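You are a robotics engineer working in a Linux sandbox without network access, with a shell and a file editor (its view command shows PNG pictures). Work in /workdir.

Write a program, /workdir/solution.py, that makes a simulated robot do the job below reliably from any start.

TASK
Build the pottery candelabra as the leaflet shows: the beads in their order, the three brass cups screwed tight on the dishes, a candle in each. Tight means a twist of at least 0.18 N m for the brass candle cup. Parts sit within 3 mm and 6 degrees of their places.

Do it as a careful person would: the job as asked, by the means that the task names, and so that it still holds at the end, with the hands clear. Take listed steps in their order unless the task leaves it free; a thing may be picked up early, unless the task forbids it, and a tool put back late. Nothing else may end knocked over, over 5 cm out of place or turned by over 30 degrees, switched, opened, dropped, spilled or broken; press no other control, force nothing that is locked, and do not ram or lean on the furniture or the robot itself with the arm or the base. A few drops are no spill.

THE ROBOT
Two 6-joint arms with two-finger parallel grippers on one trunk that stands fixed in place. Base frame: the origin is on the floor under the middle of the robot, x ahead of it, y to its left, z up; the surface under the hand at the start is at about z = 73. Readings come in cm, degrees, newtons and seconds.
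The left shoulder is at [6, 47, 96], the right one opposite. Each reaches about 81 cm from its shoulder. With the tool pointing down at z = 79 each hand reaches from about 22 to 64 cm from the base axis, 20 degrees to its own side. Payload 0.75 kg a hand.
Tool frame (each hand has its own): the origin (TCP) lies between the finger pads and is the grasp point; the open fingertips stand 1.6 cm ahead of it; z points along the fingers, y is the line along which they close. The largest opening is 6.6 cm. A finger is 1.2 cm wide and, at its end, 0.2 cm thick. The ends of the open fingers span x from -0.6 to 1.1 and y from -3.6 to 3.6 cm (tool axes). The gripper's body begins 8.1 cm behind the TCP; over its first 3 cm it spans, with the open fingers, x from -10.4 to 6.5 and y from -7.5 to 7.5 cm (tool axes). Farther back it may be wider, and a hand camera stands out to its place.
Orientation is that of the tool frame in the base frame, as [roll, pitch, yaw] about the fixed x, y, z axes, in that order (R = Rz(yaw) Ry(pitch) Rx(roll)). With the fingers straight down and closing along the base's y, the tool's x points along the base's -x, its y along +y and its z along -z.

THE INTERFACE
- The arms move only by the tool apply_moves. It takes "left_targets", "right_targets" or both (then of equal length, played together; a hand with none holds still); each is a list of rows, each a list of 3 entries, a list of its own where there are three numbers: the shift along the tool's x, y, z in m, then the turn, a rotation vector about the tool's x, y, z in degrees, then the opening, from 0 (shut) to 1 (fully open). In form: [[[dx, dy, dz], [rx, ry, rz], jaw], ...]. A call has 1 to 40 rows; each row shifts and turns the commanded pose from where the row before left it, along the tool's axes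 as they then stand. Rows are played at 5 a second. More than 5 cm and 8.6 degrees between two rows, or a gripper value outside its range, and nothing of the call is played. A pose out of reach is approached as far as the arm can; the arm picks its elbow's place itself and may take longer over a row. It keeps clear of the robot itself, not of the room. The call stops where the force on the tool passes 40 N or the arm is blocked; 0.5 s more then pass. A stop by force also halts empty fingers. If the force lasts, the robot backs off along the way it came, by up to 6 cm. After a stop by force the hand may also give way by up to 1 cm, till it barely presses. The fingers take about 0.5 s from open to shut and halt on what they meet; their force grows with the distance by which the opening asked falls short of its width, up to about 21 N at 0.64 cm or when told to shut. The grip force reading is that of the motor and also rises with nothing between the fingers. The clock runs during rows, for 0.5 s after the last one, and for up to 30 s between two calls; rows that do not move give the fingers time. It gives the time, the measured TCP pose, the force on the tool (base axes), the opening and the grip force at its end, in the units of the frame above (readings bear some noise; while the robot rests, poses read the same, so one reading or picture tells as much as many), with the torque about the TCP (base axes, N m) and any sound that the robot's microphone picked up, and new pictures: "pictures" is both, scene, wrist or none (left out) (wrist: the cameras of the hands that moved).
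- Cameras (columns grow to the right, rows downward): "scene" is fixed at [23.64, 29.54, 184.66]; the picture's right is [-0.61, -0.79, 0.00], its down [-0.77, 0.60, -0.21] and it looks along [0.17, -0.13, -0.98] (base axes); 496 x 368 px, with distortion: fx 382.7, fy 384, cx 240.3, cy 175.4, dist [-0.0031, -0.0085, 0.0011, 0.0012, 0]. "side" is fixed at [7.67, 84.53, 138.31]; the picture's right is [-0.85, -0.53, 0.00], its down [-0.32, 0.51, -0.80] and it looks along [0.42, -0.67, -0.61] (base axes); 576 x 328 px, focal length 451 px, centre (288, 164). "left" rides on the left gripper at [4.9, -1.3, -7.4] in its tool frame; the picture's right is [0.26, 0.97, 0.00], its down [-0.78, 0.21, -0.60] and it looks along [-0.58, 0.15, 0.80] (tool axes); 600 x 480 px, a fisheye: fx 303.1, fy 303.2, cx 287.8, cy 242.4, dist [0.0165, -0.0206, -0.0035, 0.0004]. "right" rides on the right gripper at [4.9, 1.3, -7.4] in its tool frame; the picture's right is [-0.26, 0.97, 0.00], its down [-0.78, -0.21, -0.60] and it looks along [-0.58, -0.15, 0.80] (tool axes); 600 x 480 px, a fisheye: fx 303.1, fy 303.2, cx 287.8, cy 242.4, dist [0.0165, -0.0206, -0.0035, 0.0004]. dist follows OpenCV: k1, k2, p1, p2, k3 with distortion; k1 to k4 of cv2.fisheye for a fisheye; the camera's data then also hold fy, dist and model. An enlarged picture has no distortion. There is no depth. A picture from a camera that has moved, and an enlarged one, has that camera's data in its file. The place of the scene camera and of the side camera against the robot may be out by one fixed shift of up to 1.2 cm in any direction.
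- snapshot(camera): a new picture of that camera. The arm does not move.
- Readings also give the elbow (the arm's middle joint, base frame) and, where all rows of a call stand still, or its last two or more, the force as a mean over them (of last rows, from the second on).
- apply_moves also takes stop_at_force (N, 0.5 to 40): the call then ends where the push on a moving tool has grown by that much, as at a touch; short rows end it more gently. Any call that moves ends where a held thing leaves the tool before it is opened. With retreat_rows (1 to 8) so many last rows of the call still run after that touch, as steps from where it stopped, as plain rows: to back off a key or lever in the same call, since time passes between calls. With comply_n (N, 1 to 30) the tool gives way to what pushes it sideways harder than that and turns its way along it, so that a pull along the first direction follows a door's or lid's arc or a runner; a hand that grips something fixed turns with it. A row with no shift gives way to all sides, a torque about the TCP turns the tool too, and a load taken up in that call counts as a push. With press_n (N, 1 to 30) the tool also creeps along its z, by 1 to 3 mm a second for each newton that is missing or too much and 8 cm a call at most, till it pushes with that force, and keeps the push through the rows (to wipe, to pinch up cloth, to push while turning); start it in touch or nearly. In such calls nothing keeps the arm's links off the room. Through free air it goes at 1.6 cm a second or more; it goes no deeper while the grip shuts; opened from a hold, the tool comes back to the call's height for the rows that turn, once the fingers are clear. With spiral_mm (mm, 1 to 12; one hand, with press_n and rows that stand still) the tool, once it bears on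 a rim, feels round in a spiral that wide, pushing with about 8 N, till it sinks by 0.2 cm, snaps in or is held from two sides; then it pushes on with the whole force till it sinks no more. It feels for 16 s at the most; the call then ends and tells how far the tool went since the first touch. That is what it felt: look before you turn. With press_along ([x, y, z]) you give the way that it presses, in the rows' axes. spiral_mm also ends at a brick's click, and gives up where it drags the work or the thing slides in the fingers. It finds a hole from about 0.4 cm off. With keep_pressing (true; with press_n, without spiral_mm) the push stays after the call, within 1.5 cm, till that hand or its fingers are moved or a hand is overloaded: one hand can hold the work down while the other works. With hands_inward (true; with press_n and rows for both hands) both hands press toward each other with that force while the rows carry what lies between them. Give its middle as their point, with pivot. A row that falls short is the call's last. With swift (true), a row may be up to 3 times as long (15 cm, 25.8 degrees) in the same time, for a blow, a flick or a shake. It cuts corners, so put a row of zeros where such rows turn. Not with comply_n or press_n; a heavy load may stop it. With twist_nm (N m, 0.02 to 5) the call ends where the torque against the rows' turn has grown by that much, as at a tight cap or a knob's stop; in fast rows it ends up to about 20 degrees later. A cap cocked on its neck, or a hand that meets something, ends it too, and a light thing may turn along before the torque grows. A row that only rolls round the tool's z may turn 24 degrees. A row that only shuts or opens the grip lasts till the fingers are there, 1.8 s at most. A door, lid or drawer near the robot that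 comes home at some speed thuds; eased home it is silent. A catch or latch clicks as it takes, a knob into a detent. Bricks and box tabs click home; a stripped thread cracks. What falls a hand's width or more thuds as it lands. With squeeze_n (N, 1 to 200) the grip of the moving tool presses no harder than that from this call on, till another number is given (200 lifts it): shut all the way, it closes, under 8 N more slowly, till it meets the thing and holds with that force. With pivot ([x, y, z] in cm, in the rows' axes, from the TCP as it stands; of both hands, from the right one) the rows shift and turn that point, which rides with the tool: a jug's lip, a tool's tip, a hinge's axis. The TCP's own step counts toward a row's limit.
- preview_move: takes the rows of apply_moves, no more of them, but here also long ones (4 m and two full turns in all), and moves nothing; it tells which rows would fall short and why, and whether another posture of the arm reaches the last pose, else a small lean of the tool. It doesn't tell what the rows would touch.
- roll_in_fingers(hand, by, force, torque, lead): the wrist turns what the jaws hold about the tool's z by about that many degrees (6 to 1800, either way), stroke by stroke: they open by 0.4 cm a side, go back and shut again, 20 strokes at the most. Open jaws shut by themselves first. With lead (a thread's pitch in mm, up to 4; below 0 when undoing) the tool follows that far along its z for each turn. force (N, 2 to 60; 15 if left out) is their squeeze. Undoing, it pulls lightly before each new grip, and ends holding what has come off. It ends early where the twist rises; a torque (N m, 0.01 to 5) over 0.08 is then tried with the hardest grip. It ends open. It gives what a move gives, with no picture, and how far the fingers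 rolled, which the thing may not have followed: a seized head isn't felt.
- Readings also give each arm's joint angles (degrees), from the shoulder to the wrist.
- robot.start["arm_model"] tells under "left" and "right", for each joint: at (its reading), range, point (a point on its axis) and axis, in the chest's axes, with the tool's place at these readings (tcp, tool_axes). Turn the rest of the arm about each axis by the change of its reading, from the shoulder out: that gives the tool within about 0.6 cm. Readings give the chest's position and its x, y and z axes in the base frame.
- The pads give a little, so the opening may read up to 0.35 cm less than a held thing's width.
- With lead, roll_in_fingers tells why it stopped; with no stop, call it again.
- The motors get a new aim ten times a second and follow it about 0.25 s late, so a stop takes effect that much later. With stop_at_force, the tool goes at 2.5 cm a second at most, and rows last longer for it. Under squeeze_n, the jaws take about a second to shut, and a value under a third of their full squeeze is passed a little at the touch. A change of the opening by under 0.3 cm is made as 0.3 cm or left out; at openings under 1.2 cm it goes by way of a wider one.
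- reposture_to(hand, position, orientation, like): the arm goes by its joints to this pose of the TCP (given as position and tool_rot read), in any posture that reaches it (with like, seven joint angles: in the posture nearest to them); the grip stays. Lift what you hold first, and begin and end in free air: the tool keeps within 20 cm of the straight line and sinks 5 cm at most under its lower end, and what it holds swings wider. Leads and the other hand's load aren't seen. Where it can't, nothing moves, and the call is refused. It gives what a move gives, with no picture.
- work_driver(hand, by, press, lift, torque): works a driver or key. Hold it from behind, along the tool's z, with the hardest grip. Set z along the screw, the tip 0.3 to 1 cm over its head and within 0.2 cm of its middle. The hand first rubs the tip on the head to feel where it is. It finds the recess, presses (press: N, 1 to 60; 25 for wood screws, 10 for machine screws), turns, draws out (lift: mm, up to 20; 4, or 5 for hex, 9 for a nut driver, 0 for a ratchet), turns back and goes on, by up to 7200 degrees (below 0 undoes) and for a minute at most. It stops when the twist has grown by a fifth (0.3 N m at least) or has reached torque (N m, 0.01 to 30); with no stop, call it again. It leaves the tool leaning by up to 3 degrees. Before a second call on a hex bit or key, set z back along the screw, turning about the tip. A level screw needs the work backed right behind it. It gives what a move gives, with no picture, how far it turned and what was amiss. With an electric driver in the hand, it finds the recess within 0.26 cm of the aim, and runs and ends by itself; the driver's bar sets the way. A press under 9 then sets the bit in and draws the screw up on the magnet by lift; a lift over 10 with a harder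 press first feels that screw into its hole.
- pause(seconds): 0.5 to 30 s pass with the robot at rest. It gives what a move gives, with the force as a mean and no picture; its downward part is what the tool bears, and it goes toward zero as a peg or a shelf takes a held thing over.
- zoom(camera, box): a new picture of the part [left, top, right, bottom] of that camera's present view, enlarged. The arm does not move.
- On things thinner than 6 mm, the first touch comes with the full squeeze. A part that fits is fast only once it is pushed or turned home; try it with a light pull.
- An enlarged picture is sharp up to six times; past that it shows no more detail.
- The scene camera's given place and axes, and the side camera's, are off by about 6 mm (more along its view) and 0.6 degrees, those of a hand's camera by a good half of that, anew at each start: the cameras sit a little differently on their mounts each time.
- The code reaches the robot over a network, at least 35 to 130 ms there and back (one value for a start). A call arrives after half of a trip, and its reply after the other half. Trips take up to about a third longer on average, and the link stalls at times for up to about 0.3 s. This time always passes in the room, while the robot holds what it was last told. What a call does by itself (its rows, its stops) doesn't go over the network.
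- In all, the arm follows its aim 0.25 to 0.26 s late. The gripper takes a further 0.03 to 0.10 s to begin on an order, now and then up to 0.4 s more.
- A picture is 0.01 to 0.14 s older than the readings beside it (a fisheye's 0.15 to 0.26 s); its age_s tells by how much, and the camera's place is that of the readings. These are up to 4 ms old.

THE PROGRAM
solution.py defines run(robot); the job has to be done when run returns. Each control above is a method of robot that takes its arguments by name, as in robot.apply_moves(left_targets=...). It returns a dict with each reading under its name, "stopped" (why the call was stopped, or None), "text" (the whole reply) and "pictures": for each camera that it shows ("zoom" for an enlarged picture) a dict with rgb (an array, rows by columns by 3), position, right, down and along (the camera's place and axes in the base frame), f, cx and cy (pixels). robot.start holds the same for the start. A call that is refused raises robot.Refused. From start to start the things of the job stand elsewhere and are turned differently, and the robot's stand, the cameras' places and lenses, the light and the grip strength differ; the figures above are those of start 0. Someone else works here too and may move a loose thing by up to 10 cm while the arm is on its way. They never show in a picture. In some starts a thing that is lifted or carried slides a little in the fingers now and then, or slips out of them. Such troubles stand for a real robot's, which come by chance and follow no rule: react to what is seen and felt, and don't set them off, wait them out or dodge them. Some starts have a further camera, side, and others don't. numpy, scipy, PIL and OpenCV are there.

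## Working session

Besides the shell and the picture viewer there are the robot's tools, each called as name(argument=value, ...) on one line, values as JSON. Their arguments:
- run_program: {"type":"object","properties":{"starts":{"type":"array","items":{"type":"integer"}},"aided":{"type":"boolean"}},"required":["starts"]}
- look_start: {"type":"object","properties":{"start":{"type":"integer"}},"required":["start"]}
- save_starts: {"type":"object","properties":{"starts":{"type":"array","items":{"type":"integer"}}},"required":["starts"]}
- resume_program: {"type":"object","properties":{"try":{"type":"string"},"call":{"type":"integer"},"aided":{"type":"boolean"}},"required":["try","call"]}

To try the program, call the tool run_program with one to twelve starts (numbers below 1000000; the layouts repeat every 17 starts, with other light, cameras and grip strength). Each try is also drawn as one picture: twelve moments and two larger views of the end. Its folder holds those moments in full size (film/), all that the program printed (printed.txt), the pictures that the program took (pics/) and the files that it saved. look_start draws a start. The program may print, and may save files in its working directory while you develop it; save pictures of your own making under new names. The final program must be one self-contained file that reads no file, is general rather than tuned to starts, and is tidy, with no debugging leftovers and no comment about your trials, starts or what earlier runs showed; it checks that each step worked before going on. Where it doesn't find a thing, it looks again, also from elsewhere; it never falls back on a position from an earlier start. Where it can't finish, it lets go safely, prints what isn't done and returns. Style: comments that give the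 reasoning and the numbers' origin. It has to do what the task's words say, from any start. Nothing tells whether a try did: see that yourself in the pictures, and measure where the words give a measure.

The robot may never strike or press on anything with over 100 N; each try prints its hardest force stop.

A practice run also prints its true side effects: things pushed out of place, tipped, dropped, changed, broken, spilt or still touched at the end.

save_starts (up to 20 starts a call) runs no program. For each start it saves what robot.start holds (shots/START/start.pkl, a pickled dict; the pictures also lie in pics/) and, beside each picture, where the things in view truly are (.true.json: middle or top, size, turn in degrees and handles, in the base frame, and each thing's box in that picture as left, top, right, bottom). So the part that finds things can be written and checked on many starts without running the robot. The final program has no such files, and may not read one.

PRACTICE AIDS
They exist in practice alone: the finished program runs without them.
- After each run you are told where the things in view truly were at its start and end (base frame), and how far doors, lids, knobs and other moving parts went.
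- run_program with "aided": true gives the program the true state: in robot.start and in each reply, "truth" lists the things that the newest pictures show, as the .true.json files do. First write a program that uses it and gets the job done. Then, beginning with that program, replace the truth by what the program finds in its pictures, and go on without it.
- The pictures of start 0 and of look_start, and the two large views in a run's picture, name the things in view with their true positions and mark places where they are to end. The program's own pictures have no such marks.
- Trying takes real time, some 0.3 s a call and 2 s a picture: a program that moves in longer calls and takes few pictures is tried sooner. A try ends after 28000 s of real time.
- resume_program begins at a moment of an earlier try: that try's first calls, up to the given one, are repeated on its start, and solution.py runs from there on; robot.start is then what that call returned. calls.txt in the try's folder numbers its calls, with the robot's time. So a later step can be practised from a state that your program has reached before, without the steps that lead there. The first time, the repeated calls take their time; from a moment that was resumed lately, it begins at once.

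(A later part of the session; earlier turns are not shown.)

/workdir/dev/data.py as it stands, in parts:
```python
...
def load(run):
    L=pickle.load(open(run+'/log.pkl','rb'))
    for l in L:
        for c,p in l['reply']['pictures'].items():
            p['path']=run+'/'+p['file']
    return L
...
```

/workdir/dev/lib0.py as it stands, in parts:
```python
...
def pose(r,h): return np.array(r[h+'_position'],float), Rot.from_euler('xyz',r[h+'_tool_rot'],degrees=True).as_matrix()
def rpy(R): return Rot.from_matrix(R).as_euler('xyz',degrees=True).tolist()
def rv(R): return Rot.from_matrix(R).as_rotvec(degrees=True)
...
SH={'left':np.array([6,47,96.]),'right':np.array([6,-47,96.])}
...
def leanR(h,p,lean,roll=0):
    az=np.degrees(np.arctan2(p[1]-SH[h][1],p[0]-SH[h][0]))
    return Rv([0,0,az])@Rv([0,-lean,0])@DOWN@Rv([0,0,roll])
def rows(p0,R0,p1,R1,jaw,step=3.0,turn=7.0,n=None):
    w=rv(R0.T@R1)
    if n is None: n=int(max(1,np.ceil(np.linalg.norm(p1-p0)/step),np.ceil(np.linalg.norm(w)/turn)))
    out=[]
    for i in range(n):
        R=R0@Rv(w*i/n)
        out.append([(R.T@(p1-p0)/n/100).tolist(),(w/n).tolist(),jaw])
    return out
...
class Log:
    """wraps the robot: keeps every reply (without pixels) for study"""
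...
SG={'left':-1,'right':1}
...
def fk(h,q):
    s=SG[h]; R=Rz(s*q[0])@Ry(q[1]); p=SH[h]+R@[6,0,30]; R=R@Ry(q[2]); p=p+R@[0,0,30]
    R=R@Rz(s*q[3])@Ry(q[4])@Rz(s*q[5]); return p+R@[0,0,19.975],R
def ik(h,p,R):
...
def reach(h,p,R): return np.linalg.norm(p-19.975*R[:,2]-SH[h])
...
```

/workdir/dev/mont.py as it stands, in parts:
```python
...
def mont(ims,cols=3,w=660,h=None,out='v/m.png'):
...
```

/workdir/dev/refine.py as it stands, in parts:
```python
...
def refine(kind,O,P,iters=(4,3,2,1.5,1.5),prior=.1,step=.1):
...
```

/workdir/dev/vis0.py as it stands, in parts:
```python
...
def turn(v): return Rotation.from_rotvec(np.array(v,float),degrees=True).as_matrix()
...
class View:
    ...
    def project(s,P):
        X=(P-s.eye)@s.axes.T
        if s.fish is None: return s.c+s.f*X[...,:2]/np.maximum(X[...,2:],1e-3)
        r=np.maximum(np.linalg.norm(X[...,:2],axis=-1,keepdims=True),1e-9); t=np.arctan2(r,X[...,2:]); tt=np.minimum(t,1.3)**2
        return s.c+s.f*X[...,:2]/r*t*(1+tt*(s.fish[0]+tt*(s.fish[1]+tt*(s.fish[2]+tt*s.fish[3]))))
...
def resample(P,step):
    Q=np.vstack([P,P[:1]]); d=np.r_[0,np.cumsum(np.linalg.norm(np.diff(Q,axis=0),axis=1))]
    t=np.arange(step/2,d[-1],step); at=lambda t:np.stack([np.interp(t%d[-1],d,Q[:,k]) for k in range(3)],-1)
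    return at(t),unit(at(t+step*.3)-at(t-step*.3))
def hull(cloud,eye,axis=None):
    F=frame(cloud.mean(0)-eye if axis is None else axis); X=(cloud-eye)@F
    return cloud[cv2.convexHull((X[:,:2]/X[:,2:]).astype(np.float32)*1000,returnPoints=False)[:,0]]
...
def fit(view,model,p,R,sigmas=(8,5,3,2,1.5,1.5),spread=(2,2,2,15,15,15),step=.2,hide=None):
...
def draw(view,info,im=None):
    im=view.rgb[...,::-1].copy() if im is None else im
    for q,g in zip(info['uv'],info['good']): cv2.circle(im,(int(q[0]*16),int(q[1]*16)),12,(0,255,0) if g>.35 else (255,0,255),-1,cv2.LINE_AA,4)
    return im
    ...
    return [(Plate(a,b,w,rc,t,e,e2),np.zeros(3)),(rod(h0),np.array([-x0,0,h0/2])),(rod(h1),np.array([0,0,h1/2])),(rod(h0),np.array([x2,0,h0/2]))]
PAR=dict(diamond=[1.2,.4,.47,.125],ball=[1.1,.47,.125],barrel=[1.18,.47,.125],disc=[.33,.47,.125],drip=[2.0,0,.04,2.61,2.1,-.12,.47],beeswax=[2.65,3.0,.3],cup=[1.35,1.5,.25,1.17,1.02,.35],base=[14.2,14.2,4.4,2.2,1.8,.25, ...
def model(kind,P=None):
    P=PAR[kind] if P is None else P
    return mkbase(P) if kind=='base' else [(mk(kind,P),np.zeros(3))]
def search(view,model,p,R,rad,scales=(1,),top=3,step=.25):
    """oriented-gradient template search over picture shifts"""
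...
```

View /workdir/v/m.png

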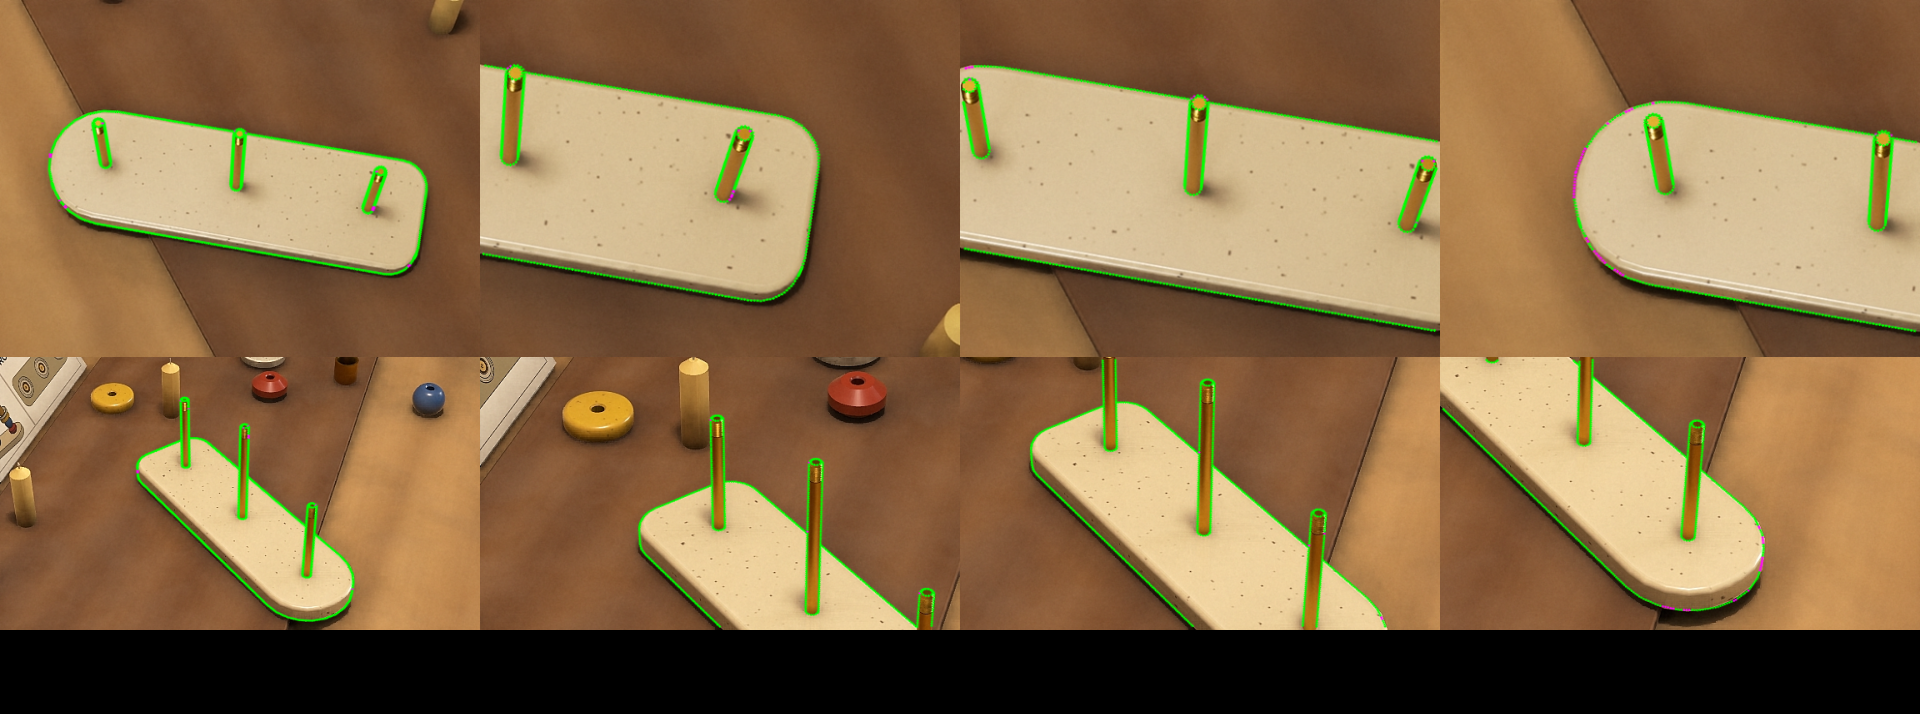

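View /workdir/v/m2.png

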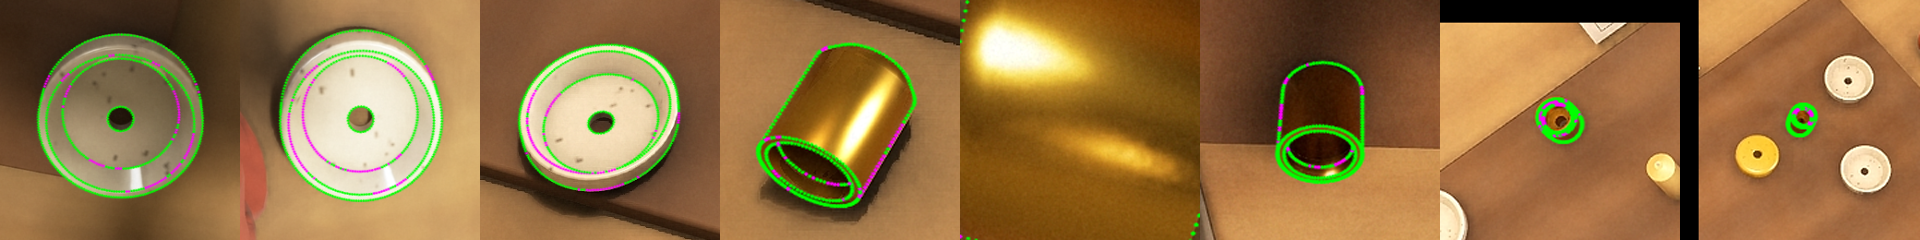

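```bash
cd /workdir; cat > dev/e5.py <<'E'
def run(robot):
    robot=Log(robot); rng=np.random.default_rng(5)
    def park(h):
        p=np.array([11,-SG[h]*20,103.]); robot.reposture_to(hand=h,position=p.tolist(),orientation=rpy(leanR(h,p,0)))
    park('left'); park('right')
    T=robot.snapshot(camera='scene',tag='full')['truth']
    B=[t for t in T if 'base' in t['name']][0]; c=np.array(B['centre']); c[2]=79
    for i in range(3):
        for j in range(3):
            x,y=i*158,j*117; robot.zoom(camera='scene',box=[x,y,x+180,y+134],tag='tile')
    for h in SH:
        cmd=[None]
        def go(q,tag,pic='wrist',jaw=1):
            q0=cmd[0]; n=int(np.ceil(max(np.abs(q-q0).max()/4.5,1))); rr=[]
            for k in range(n): rr+=rows(*fk(h,q0+(q-q0)*k/n),*fk(h,q0+(q-q0)*(k+1)/n),jaw,step=4.9,turn=8.5)
            while len(rr)>38: robot.apply_moves(**{h+'_targets':rr[:38]},pictures='none'); rr=rr[38:]
            robot.apply_moves(**{h+'_targets':rr+[[[0,0,0],[0,0,0],jaw]]},pictures=pic,tag=tag); cmd[0]=q; robot.log[-1]['cmd']=q; robot.log[-1]['hand']=h
        def viewq(lean,roll,dist,off):
            R=leanR(h,c,lean,roll); p=c+off-R@(np.array([4.9,0,-7.4])+dist*np.array([-np.sin(.22),0,np.cos(.22)]))
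            return ik(h,p,R) if reach(h,p,R)<59.7 and p[2]>90.5 else None
        q=None; lean=0
        while q is None: q=viewq(lean,0,24,np.zeros(3)); lean+=2
        p,R=fk(h,q); robot.reposture_to(hand=h,position=p.tolist(),orientation=rpy(R)); cmd[0]=q; q0=q.copy()
        for j in range(6):
            for s in (1,-1):
                d=np.zeros(6); d[j]=s*(2 if j<3 else 6); go(q0+d,'',pic='none'); go(q0,'j%d%+d'%(j,s))
        n=0
        while n<22:
            q=viewq(rng.uniform(-10,40),rng.uniform(-100,100),rng.uniform(19,30),np.r_[rng.uniform(-4,4,2),0])
            if q is None or abs(q[5])>170: continue
            go(q,'rand',jaw=[1,.58,.4,.3][n%4]); n+=1
        go(q0,'',pic='none'); park(h)
    robot.pause(seconds=.5)
E
cat dev/lib0.py dev/e5.py > solution.py
```

```text
(no output)
```

run_program(starts=[1,14,16], aided=true)

```text
start 1: the program ran to its end; ended at 252 s after 112 calls; force stops 0; side effects: none; picture: runs/007_start1/film.png
truly, at the start (base frame, cm): candelabra base middle [49.8, 1.6, 80.3], turned -96.0 degrees; diamond bead middle [45.4, 21.0, 75.1], turned -81.0 degrees; ball bead middle [44.2, -19.1, 75.5], turned 93.0 degrees; disc bead middle [52.5, 31.8, 74.6], turned 33.0 degrees; drip dish middle [28.0, -18.5, 73.6], turned 168.0 degrees; beeswax candle middle [62.5, 3.6, 77.3], turned -63.0 degrees; ball bead middle [43.2, 51.3, 74.6], turned -49.0 degrees; disc bead middle [67.7, -13.6, 74.6], turned -148.0 degrees; barrel bead middle [45.9, 27.3, 76.4], turned -177.0 degrees; drip dish middle [53.3, -29.3, 74.5], turned -137.0 degrees; beeswax candle middle [59.9, -3.3, 77.3], turned 151.0 degrees; diamond bead middle [57.3, -41.0, 74.6], turned -62.0 degrees; ball bead middle [63.3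, 8.5, 75.5], turned -10.0 degrees; disc bead middle [61.6, -30.7, 74.6], turned 81.0 degrees; drip dish middle [70.8, 26.8, 74.5], turned -100.0 degrees; beeswax candle middle [68.7, 34.4, 77.3], turned -96.0 degrees
truly, at the end (base frame, cm): candelabra base middle [49.8, 1.6, 80.3], turned -96.0 degrees; diamond bead middle [45.4, 21.0, 75.1], turned -81.0 degrees; ball bead middle [44.2, -19.1, 75.5], turned 93.0 degrees; disc bead middle [52.5, 31.8, 74.6], turned 33.0 degrees; drip dish middle [28.0, -18.5, 73.6], turned 168.0 degrees; beeswax candle middle [62.5, 3.6, 77.3], turned -63.0 degrees; ball bead middle [43.2, 51.3, 74.6], turned -49.0 degrees; disc bead middle [67.7, -13.6, 74.6], turned -148.0 degrees; barrel bead middle [45.9, 27.3, 76.4], turned -177.0 degrees; drip dish middle [53.3, -29.3, 74.5], turned -137.0 degrees; beeswax candle middle [59.9, -3.3, 77.3], turned 151.0 degrees; diamond bead middle [57.3, -41.0, 74.6], turned -62.0 degrees; ball bead middle [63.3, 8.5, 75.5], turned -10.0 degrees; disc bead middle [61.6, -30.7, 74.6], turned 81.0 degrees; drip dish middle [70.8, 26.8, 74.5], turned -100.0 degrees; beeswax candle middle [68.7, 34.4, 77.3], turned -96.0 degrees

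start 14: the program ran to its end; ended at 235 s after 112 calls; force stops 0; side effects: none; picture: runs/007_start14/film.png
truly, at the start (base frame, cm): candelabra base middle [41.1, 14.6, 80.2], turned 0.0 degrees; diamond bead middle [29.6, 1.8, 74.2], turned 121.0 degrees; ball bead middle [30.8, -12.4, 74.6], turned -93.0 degrees; disc bead middle [64.8, 48.8, 74.6], turned -131.0 degrees; drip dish middle [50.1, -30.7, 74.3], turned -156.0 degrees; beeswax candle middle [66.4, 2.5, 77.3], turned -103.0 degrees; ball bead middle [32.7, 39.3, 74.6], turned -10.0 degrees; disc bead middle [58.9, 2.6, 74.6], turned -78.0 degrees; barrel bead middle [44.3, 41.5, 76.4], turned 112.0 degrees; drip dish middle [61.5, -23.9, 74.5], turned 124.0 degrees; beeswax candle middle [54.2, -11.5, 77.3], turned -98.0 degrees; diamond bead middle [59.6, -13.1, 75.1], turned 11.0 degrees; ball bead middle [65.0, 11.9, 75.5], turned -23.0 degrees; disc bead middle [40.6, -22.7, 74.6], turned -78.0 degrees; drip dish middle [54.8, 46.7, 74.5], turned -31.0 degrees; beeswax candle middle [67.3, 36.6, 77.3], turned -11.0 degrees
truly, at the end (base frame, cm): candelabra base middle [41.1, 14.6, 80.2], turned 0.0 degrees; diamond bead middle [29.6, 1.8, 74.2], turned 121.0 degrees; ball bead middle [30.8, -12.4, 74.6], turned -93.0 degrees; disc bead middle [64.8, 48.8, 74.6], turned -131.0 degrees; drip dish middle [50.1, -30.7, 74.3], turned -156.0 degrees; beeswax candle middle [66.4, 2.5, 77.3], turned -103.0 degrees; ball bead middle [32.7, 39.3, 74.6], turned -10.0 degrees; disc bead middle [58.9, 2.6, 74.6], turned -78.0 degrees; barrel bead middle [44.3, 41.5, 76.4], turned 112.0 degrees; drip dish middle [61.5, -23.9, 74.5], turned 124.0 degrees; beeswax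 candle middle [54.2, -11.5, 77.3], turned -98.0 degrees; diamond bead middle [59.6, -13.1, 75.1], turned 11.0 degrees; ball bead middle [65.0, 11.9, 75.5], turned -23.0 degrees; disc bead middle [40.6, -22.7, 74.6], turned -78.0 degrees; drip dish middle [54.8, 46.7, 74.5], turned -31.0 degrees; beeswax candle middle [67.3, 36.6, 77.3], turned -11.0 degrees

start 16: the program ran to its end; ended at 230 s after 111 calls; force stops 0; side effects: none; picture: runs/007_start16/film.png
truly, at the start (base frame, cm): candelabra base middle [43.5, 0.7, 80.3], turned -83.0 degrees; diamond bead middle [39.3, 19.3, 75.1], turned 113.0 degrees; ball bead middle [34.9, -21.4, 74.6], turned -70.0 degrees; disc bead middle [54.5, 24.6, 74.6], turned -177.0 degrees; drip dish middle [59.8, -31.1, 74.5], turned 92.0 degrees; beeswax candle middle [54.3, 7.4, 77.3], turned 86.0 degrees; ball bead middle [48.5, 35.7, 75.5], turned 161.0 degrees; disc bead middle [57.2, 0.7, 74.6], turned 68.0 degrees; barrel bead middle [42.2, 37.6, 76.4], turned -102.0 degrees; drip dish middle [44.3, -36.8, 74.5], turned -104.0 degrees; beeswax candle middle [52.3, -20.3, 77.3], turned -176.0 degrees; diamond bead middle [28.4, -30.9, 74.2], turned 177.0 degrees; ball bead middle [62.4, 10.7, 75.5], turned -27.0 degrees; disc bead middle [27.7, -39.7, 73.7], turned 16.0 degrees; drip dish middle [56.0, 40.8, 74.3], turned 2.0 degrees; beeswax candle middle [54.1, 35.4, 77.3], turned -5.0 degrees
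truly, at the end (base frame, cm): candelabra base middle [43.5, 0.7, 80.3], turned -83.0 degrees; diamond bead middle [39.3, 19.3, 75.1], turned 113.0 degrees; ball bead middle [34.9, -21.4, 74.6], turned -70.0 degrees; disc bead middle [54.5, 24.6, 74.6], turned -177.0 degrees; drip dish middle [59.8, -31.1, 74.5], turned 92.0 degrees; beeswax candle middle [54.3, 7.4, 77.3], turned 86.0 degrees; ball bead middle [48.5, 35.7, 75.5], turned 161.0 degrees; disc bead middle [57.2, 0.7, 74.6], turned 68.0 degrees; barrel bead middle [42.2, 37.6, 76.4], turned -102.0 degrees; drip dish middle [44.3, -36.8, 74.5], turned -104.0 degrees; beeswax candle middle [52.3, -20.3, 77.3], turned -176.0 degrees; diamond bead middle [28.4, -30.9, 74.2], turned 177.0 degrees; ball bead middle [62.4, 10.7, 75.5], turned -27.0 degrees; disc bead middle [27.7, -39.7, 73.7], turned 16.0 degrees; drip dish middle [56.0, 40.8, 74.3], turned 2.0 degrees; beeswax candle middle [54.1, 35.4, 77.3], turned -5.0 degrees
```

```bash
cd /workdir; sed -i 's/base=\[14.2,14.2,4.4,2.2,1.8,.25,.25,10,10,8.5,11.1,.4,.1\]/base=[14.25,14.15,4.38,2.15,1.85,.3,.25,10,10,8.4,11.0,.39,.1]/' dev/vis0.py
cat >> dev/vis0.py <<'E'
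def fingermask(view,p,R,gap,grow=12):
    """p,R: tool pose in the view's frame"""
    M=np.zeros(view.rgb.shape[:2],np.uint8)
    for s in (1,-1):
        V=np.array([[x*wx,s*(gap/2+y),z] for z,wx,ys in ((1.6,.6,(0,.2)),(-1,1.4,(.2,1.2)),(-3,2.1,(.35,2.)),(-4.3,2.9,(.5,2.7)),(-5.5,2.9,(.6,2.9))) for x in (-1,1) for y in ys])
        loop=hull(V@R.T+p,view.eye); P,_=resample(loop,.2)
        cv2.fillPoly(M,[np.clip(view.project(P),-3000,3000).astype(np.int32)],1)
    M=cv2.dilate(M,cv2.getStructuringElement(cv2.MORPH_ELLIPSE,(2*grow+1,)*2))
    return lambda X,uv:M[np.clip(uv[:,1].astype(int),0,M.shape[0]-1),np.clip(uv[:,0].astype(int),0,M.shape[1]-1)]>0
E
cat > dev/t5.py <<'E'
import sys; sys.path.insert(0,'dev')
exec(open('dev/lib0.py').read())
from refine import *
ALL={}; ims=[]; OO=[]
for run in sorted(glob.glob('runs/007_*')):
    L=load(run); t=[l for l in L if l['tag']=='full'][0]['reply']['truth'][0]; m=model('base'); O=[]
    R0=turn([0,0,t['yaw']]); p0=np.array(t['centre'][:2]+[75.75])
    for l in L:
        if 'cmd' not in l or not l['reply']['pictures']: continue
        h=l['hand']; v=View(pic(l)); hide=fingermask(v,*pose(l['reply'],h),l['reply'][h+'_finger_gap'])
        r=max((fit(v,m,q,R0,sigmas=(10,8,6,4,3,2,1.5,1),spread=(1,1,1,4,4,4),hide=hide) for s,q in search(v,m,p0,R0,60,(.96,1,1.04),1,.5)),key=lambda r:r[2])
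        O.append(dict(v=v,p=r[0],R=r[1],s=r[2],info=r[3],spread=(1,1,1,3,3,3),hide=hide,l=l,h=h))
    print(run,np.sort([o['s'] for o in O])[:8],np.median([o['s'] for o in O]))
    ims+=[draw(o['v'],o['info']) for o in sorted(O,key=lambda o:o['s'])[:4]]
    ALL[run]=(O,p0,R0); OO+=[o for o in O if o['s']>.7 and o['l']['tag']=='rand'][::4]
    for o in O: o['v'].G=None
mont(ims,4,480)
refine('base',OO,PAR['base'],(2,1.5,1.5),prior=.05,step=.25)
pickle.dump({k:([{a:b for a,b in o.items() if a not in('v','hide')} for o in O],p0,R0) for k,(O,p0,R0) in ALL.items()},open('dev/cal.pkl','wb'))
E
time python3 dev/t5.py
```

```text
bash:  1765 Killed                     python3 dev/t5.py

real	0m38.441s
user	0m19.060s
sys	0m10.809s
```

View /workdir/v/m.png

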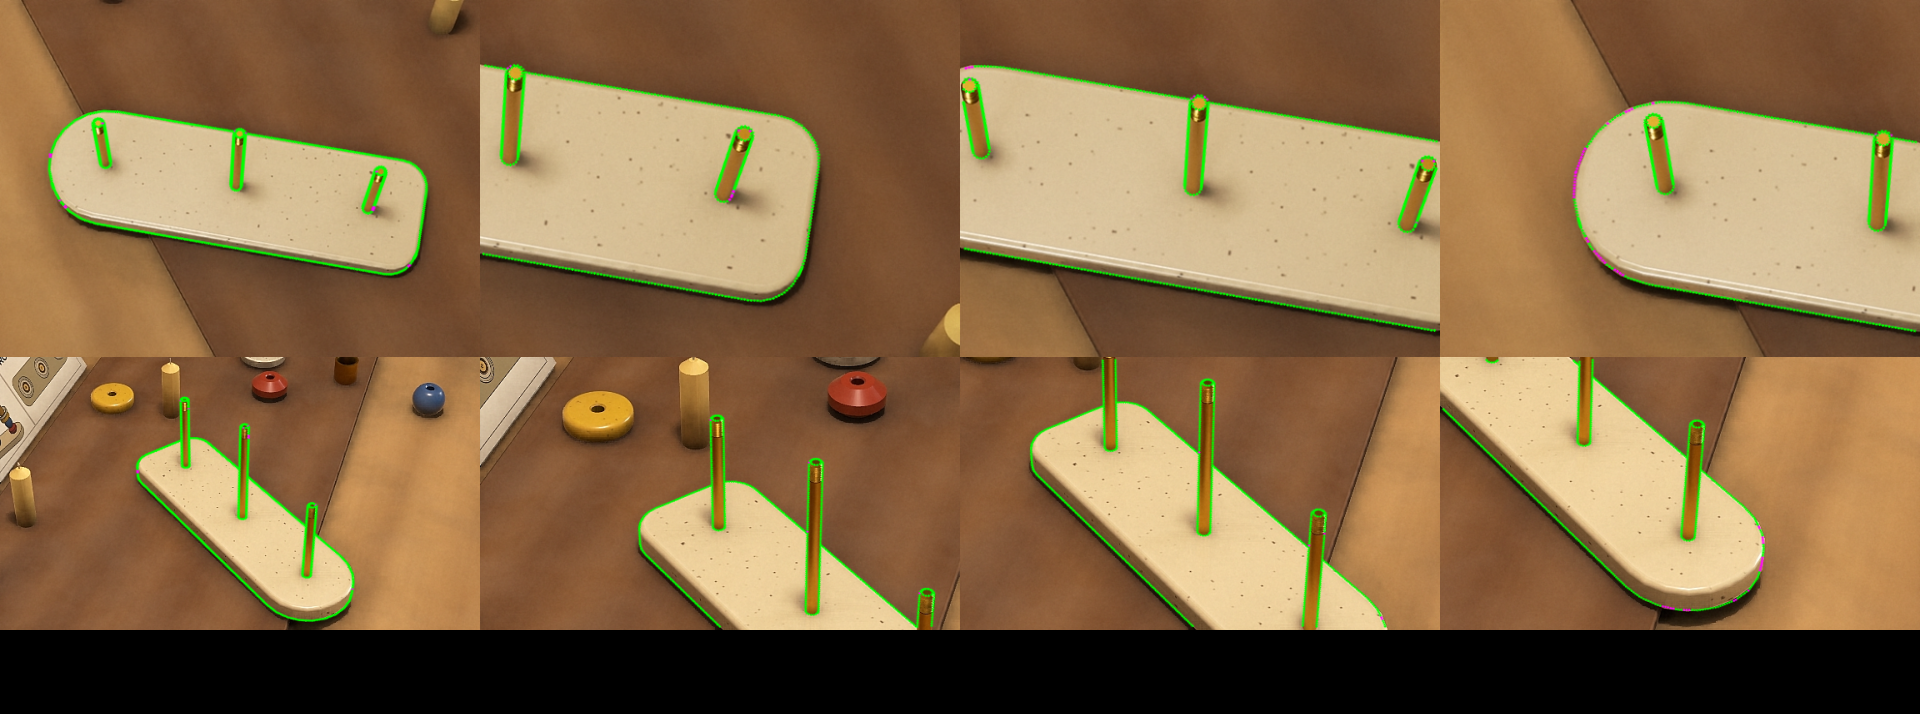

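```bash
cd /workdir; sed -i "s/        O.append(dict(v=v,p=r\[0\]/        del v.G; O.append(dict(v=v,p=r[0]/" dev/t5.py; time python3 dev/t5.py
```

```text
runs/007_start1 [0.741 0.796 0.804 0.804 0.807 0.808 0.811 0.818] 0.8635442629521746
runs/007_start14 [0.584 0.586 0.633 0.64  0.644 0.755 0.763 0.797] 0.8613712375075107
runs/007_start16 [0.574 0.793 0.806 0.832 0.845 0.846 0.848 0.85 ] 0.8846606136882773
base 32 [14.291 14.183  4.366  2.157  1.806  0.302  0.294 10.017 10.013  8.311 10.906  0.368  0.085] score 0.89 sd [0.025 0.025 0.008 0.022 0.037 0.02  0.036 0.017 0.018 0.018 0.022 0.001 0.004]
real	2m2.997s
user	1m54.690s
sys	0m8.142s
```

View /workdir/v/m.png

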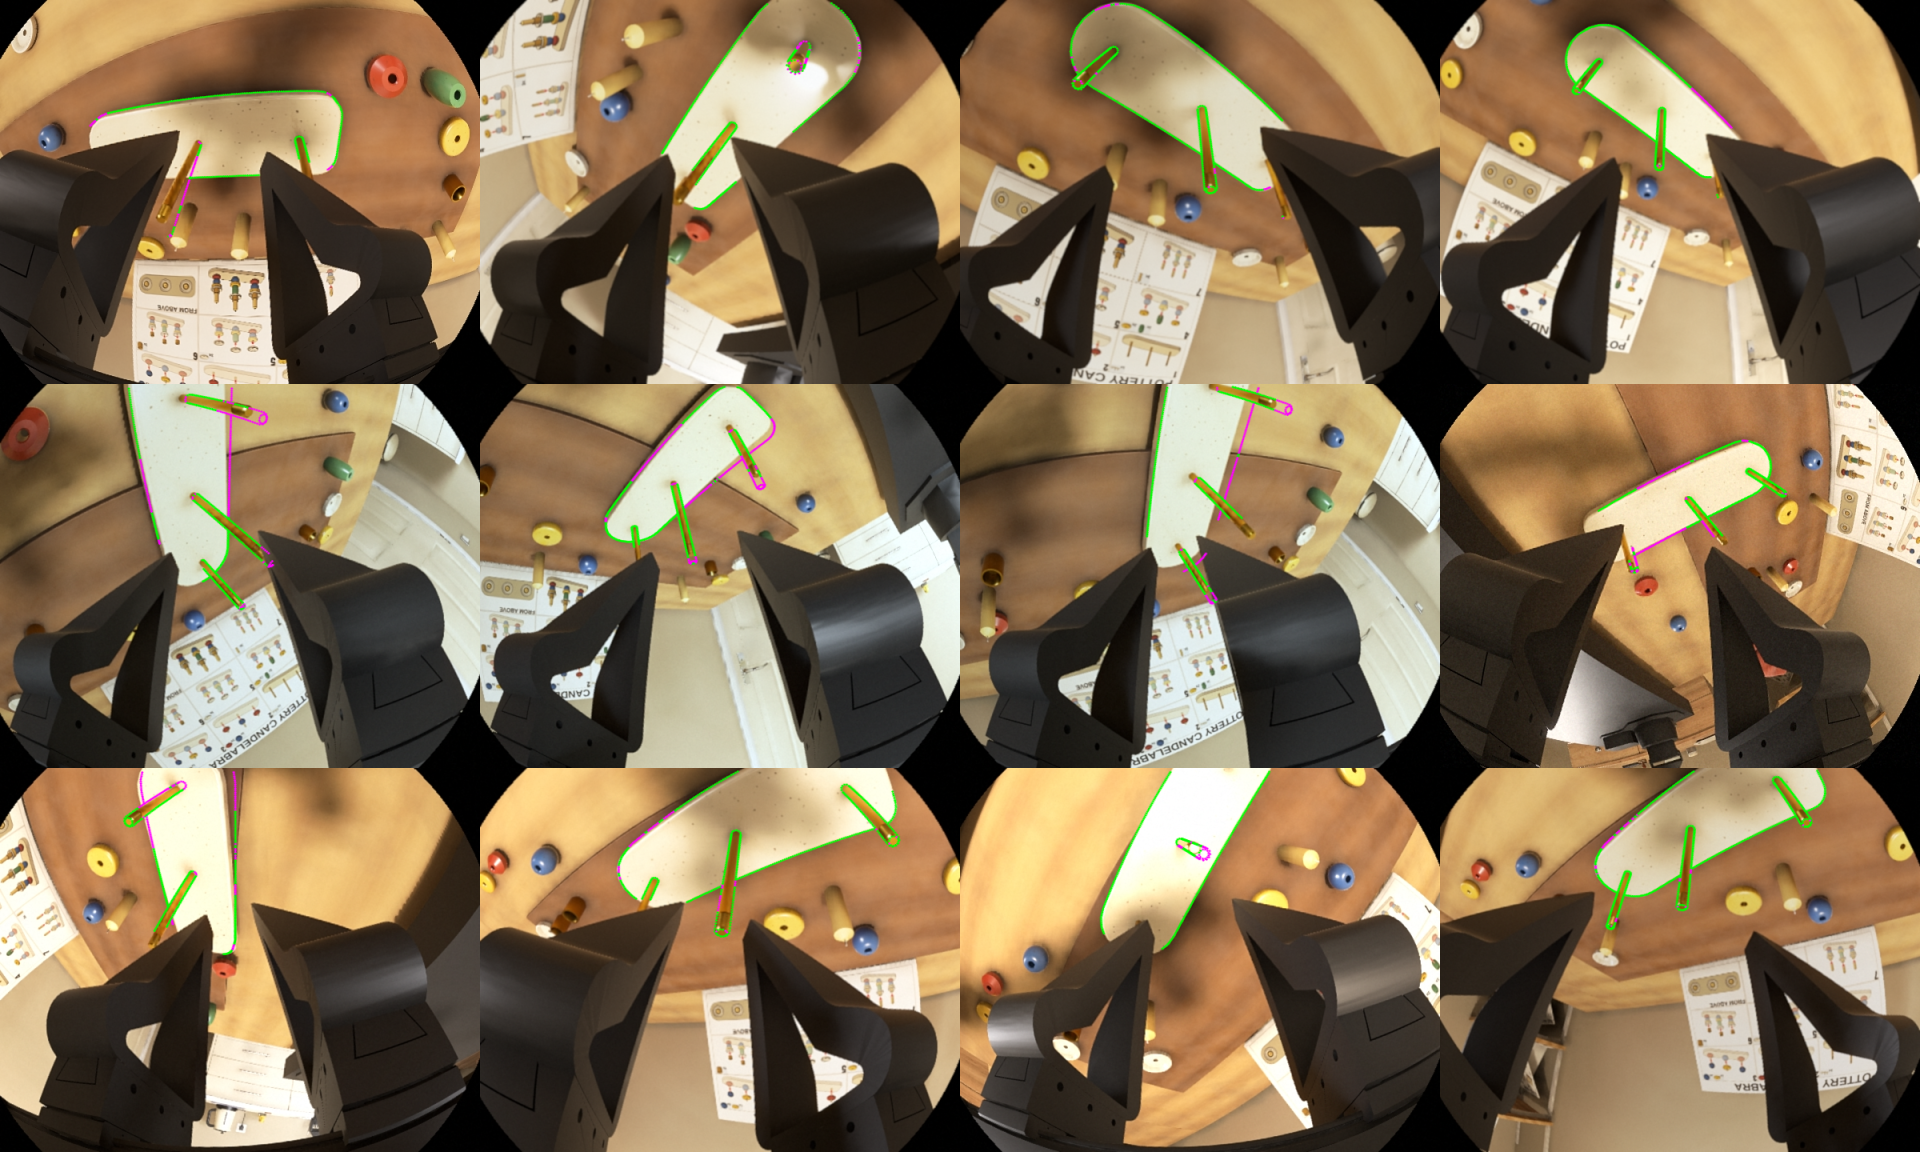

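```bash
cd /workdir; cat > dev/t6.py <<'E'
exec(open('dev/lib0.py').read())
ALL=pickle.load(open('dev/cal.pkl','rb'))
for run,(O,p0,R0) in list(ALL.items())[::2]:
  for h in SH:
    print(run,h); 
    for o in O:
        if o['h']!=h or o['l']['tag']=='rand': continue
        r=o['l']['reply']; p,R=pose(r,h); q=ik(h,p,R)
        A=R0@o['R'].T; pt=p0+A@(p-o['p']); Rt=A@R
        print(o['l']['tag'],'%.2f'%o['s'],'dp',pt-p,'dw',rv(A),'cmd-q',o['l']['cmd']-q)
    print('q',q)
E
python3 dev/t6.py
```

```text
runs/007_start1 left
j0+1 0.86 dp [0.3  1.05 0.58] dw [-2.78  4.51 -1.3 ] cmd-q [-0.04 -0.84 -0.57 -0.05 -0.29  0.33]
j0-1 0.88 dp [0.51 1.26 0.56] dw [-2.77  4.48 -0.98] cmd-q [ 0.11 -0.8  -0.65  0.07  0.05  0.17]
j1+1 0.89 dp [0.37 1.21 0.43] dw [-2.76  4.77 -1.12] cmd-q [ 0.09 -2.73  0.96  0.18 -1.02  0.16]
j1-1 0.88 dp [0.4  1.16 0.59] dw [-2.74  4.49 -1.21] cmd-q [ 0.1  -1.02  0.35  0.17 -0.43  0.16]
j2+1 0.89 dp [0.35 1.31 0.58] dw [-2.45  4.8  -1.23] cmd-q [ 0.07 -1.27  0.08 -0.02 -0.2   0.14]
j2-1 0.88 dp [0.47 1.14 0.7 ] dw [-2.95  4.41 -1.24] cmd-q [ 0.08 -1.44  0.38 -0.02 -0.44  0.15]
j3+1 0.88 dp [0.38 1.13 0.58] dw [-3.07  4.7  -1.21] cmd-q [ 0.1  -1.37 -0.71 -0.12 -0.33  0.17]
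j3-1 0.89 dp [0.49 1.28 0.84] dw [-2.59  4.23 -1.06] cmd-q [ 0.09 -1.41 -1.12  0.08  0.33  0.15]
j4+1 0.88 dp [0.35 1.2  0.58] dw [-2.77  4.77 -1.06] cmd-q [ 0.09 -1.33 -1.56 -0.02 -0.11  0.16]
j4-1 0.88 dp [0.46 1.13 0.59] dw [-3.01  4.48 -1.09] cmd-q [ 0.09 -1.39 -1.18 -0.02 -0.03  0.16]
j5+1 0.88 dp [0.39 1.22 0.59] dw [-2.88  4.61 -1.08] cmd-q [ 0.04 -1.36 -1.12  0.15  0.38 -0.39]
j5-1 0.89 dp [0.41 1.17 0.58] dw [-2.87  4.63 -1.14] cmd-q [ 0.03 -1.31 -0.71  0.16 -0.37  0.29]
q [46.   50.78 34.63 -0.16 86.99 -0.29]
runs/007_start1 right
j0+1 0.81 dp [-0.11  0.14 -0.32] dw [-1.74 -0.49 -0.41] cmd-q [-0.14 -0.75 -0.89  0.06  0.14  0.17]
j0-1 0.84 dp [ 0.1  -0.01 -0.37] dw [-1.85 -0.59 -0.76] cmd-q [ 0.11 -0.54 -1.51  0.17  0.15  0.11]
j1+1 0.80 dp [-0.04  0.04 -0.51] dw [-1.76 -0.51 -0.45] cmd-q [ 0.14 -2.28 -1.14  0.09  0.02  0.05]
j1-1 0.85 dp [-0.02  0.06 -0.29] dw [-1.7  -0.54 -0.48] cmd-q [ 0.13 -0.22 -0.76 -0.01  0.19  0.06]
j2+1 0.83 dp [-0.02  0.04 -0.47] dw [-1.76 -0.48 -0.48] cmd-q [ 0.1  -0.68 -1.02 -0.11 -0.2   0.05]
j2-1 0.84 dp [ 0.05  0.13 -0.17] dw [-1.44 -0.73 -0.43] cmd-q [ 0.12 -0.78 -0.75 -0.03  0.23  0.14]
j3+1 0.82 dp [-0.13  0.1  -0.31] dw [-1.69 -0.22 -0.5 ] cmd-q [ 0.1  -0.82 -0.64 -0.21 -0.04  0.05]
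j3-1 0.86 dp [ 0.1   0.09 -0.33] dw [-1.8  -0.94 -0.55] cmd-q [ 0.08 -0.86 -1.42 -0.    0.38  0.  ]
j4+1 0.83 dp [-0.08  0.   -0.46] dw [-1.88 -0.38 -0.45] cmd-q [ 0.05 -0.74 -1.01  0.   -0.55 -0.02]
j4-1 0.86 dp [ 0.01  0.09 -0.36] dw [-1.79 -0.56 -0.58] cmd-q [ 0.08 -0.74 -0.51 -0.1  -0.05  0.02]
j5+1 0.84 dp [-0.03  0.07 -0.35] dw [-1.63 -0.56 -0.53] cmd-q [ 0.09 -0.87 -1.   -0.1   0.37 -0.46]
j5-1 0.85 dp [-0.04  0.1  -0.24] dw [-1.85 -0.53 -0.44] cmd-q [ 0.07 -0.92 -1.41  0.04  0.64  0.28]
q [47.9  49.62 37.83 -0.04 80.25 -0.28]
runs/007_start16 left
j0+1 0.88 dp [-0.09 -0.55 -0.79] dw [ 0.01 -0.6   1.76] cmd-q [-0.06 -1.01 -0.12 -0.   -0.46  0.04]
j0-1 0.91 dp [-0.02 -0.57 -0.81] dw [ 0.09 -0.63  1.76] cmd-q [ 0.19 -0.98 -0.25 -0.1  -0.07 -0.  ]
j1+1 0.90 dp [-0.07 -0.58 -0.84] dw [ 0.18 -0.72  1.75] cmd-q [ 0.18 -2.45 -0.3  -0.1  -0.25 -0.01]
j1-1 0.91 dp [-0.02 -0.61 -0.73] dw [-0.14 -0.81  1.71] cmd-q [ 0.15 -0.89 -0.33 -0.1  -0.48 -0.04]
j2+1 0.91 dp [-0.05 -0.51 -0.85] dw [ 0.08 -0.6   1.72] cmd-q [ 0.15 -1.08 -0.42  0.   -0.31 -0.04]
j2-1 0.91 dp [-0.04 -0.56 -0.79] dw [ 0.04 -0.66  1.71] cmd-q [ 0.19 -0.86 -0.58  0.    0.24 -0.01]
j3+1 0.91 dp [-0.07 -0.56 -0.79] dw [ 0.02 -0.55  1.73] cmd-q [ 0.16 -1.08 -0.18 -0.11 -0.44  0.07]
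j3-1 0.90 dp [ 0.05 -0.49 -0.82] dw [ 0.19 -0.92  1.72] cmd-q [ 0.16 -1.07 -0.34 -0.01  0.01  0.06]
j4+1 0.89 dp [-0.15 -0.44 -0.82] dw [ 0.42 -0.35  1.75] cmd-q [ 0.14 -0.99 -0.62 -0.1  -0.09  0.05]
j4-1 0.92 dp [-0.05 -0.58 -0.79] dw [ 0.04 -0.67  1.7 ] cmd-q [ 0.15 -0.93 -0.82 -0.    0.44  0.05]
j5+1 0.91 dp [-0.04 -0.51 -0.88] dw [ 0.1  -0.55  1.75] cmd-q [ 0.12 -1.02 -0.41 -0.09 -0.46 -0.17]
j5-1 0.89 dp [-0.02 -0.56 -0.86] dw [ 0.04 -0.72  1.67] cmd-q [ 0.14 -1.   -0.59 -0.03 -0.21  0.34]
q [50.86 46.31 41.6   0.03 87.89 -0.34]
runs/007_start16 right
j0+1 0.87 dp [-0.2  -0.47  0.96] dw [ 2.91  3.13 -0.95] cmd-q [-0.17 -0.77 -1.13  0.2   0.51  0.01]
j0-1 0.88 dp [-0.16 -0.53  0.95] dw [ 3.06  3.12 -0.96] cmd-q [ 0.19 -1.   -0.23 -0.1  -0.37  0.05]
j1+1 0.87 dp [-0.18 -0.56  0.76] dw [ 2.78  3.27 -0.99] cmd-q [ 0.16 -2.58  0.17  0.1  -0.59  0.04]
j1-1 0.87 dp [-0.14 -0.51  0.94] dw [ 2.97  3.15 -0.94] cmd-q [ 0.15 -0.89 -0.32 -0.   -0.39  0.02]
j2+1 0.87 dp [-0.22 -0.52  0.89] dw [ 2.97  3.19 -0.96] cmd-q [ 0.16 -0.79 -1.1   0.2  -0.11  0.04]
j2-1 0.86 dp [-0.14 -0.46  0.9 ] dw [ 3.    3.02 -0.95] cmd-q [ 0.14 -0.95 -0.21  0.1  -0.34  0.02]
j3+1 0.87 dp [-0.18 -0.47  0.93] dw [ 2.99  3.26 -0.99] cmd-q [ 0.12 -0.95 -0.72 -0.1  -0.24 -0.01]
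j3-1 0.88 dp [-0.14 -0.53  0.93] dw [ 2.94  3.12 -0.95] cmd-q [ 0.13 -0.95 -0.31  0.1  -0.54  0.  ]
j4+1 0.87 dp [-0.15 -0.49  0.91] dw [ 2.97  3.16 -0.97] cmd-q [ 0.13 -0.95 -0.53  0.   -0.22 -0.  ]
j4-1 0.88 dp [-0.13 -0.46  1.  ] dw [ 3.05  3.04 -0.97] cmd-q [ 0.09 -0.93 -0.6   0.    0.13 -0.03]
j5+1 0.87 dp [-0.16 -0.5   0.97] dw [ 3.07  3.19 -0.94] cmd-q [ 0.09 -0.79 -0.93  0.03  0.23 -0.33]
j5-1 0.87 dp [-0.12 -0.51  0.9 ] dw [ 2.96  3.14 -0.92] cmd-q [ 0.07 -1.   -0.31 -0.03 -0.19  0.34]
q [51.76 51.09 32.32  0.03 92.09 -0.34]
```

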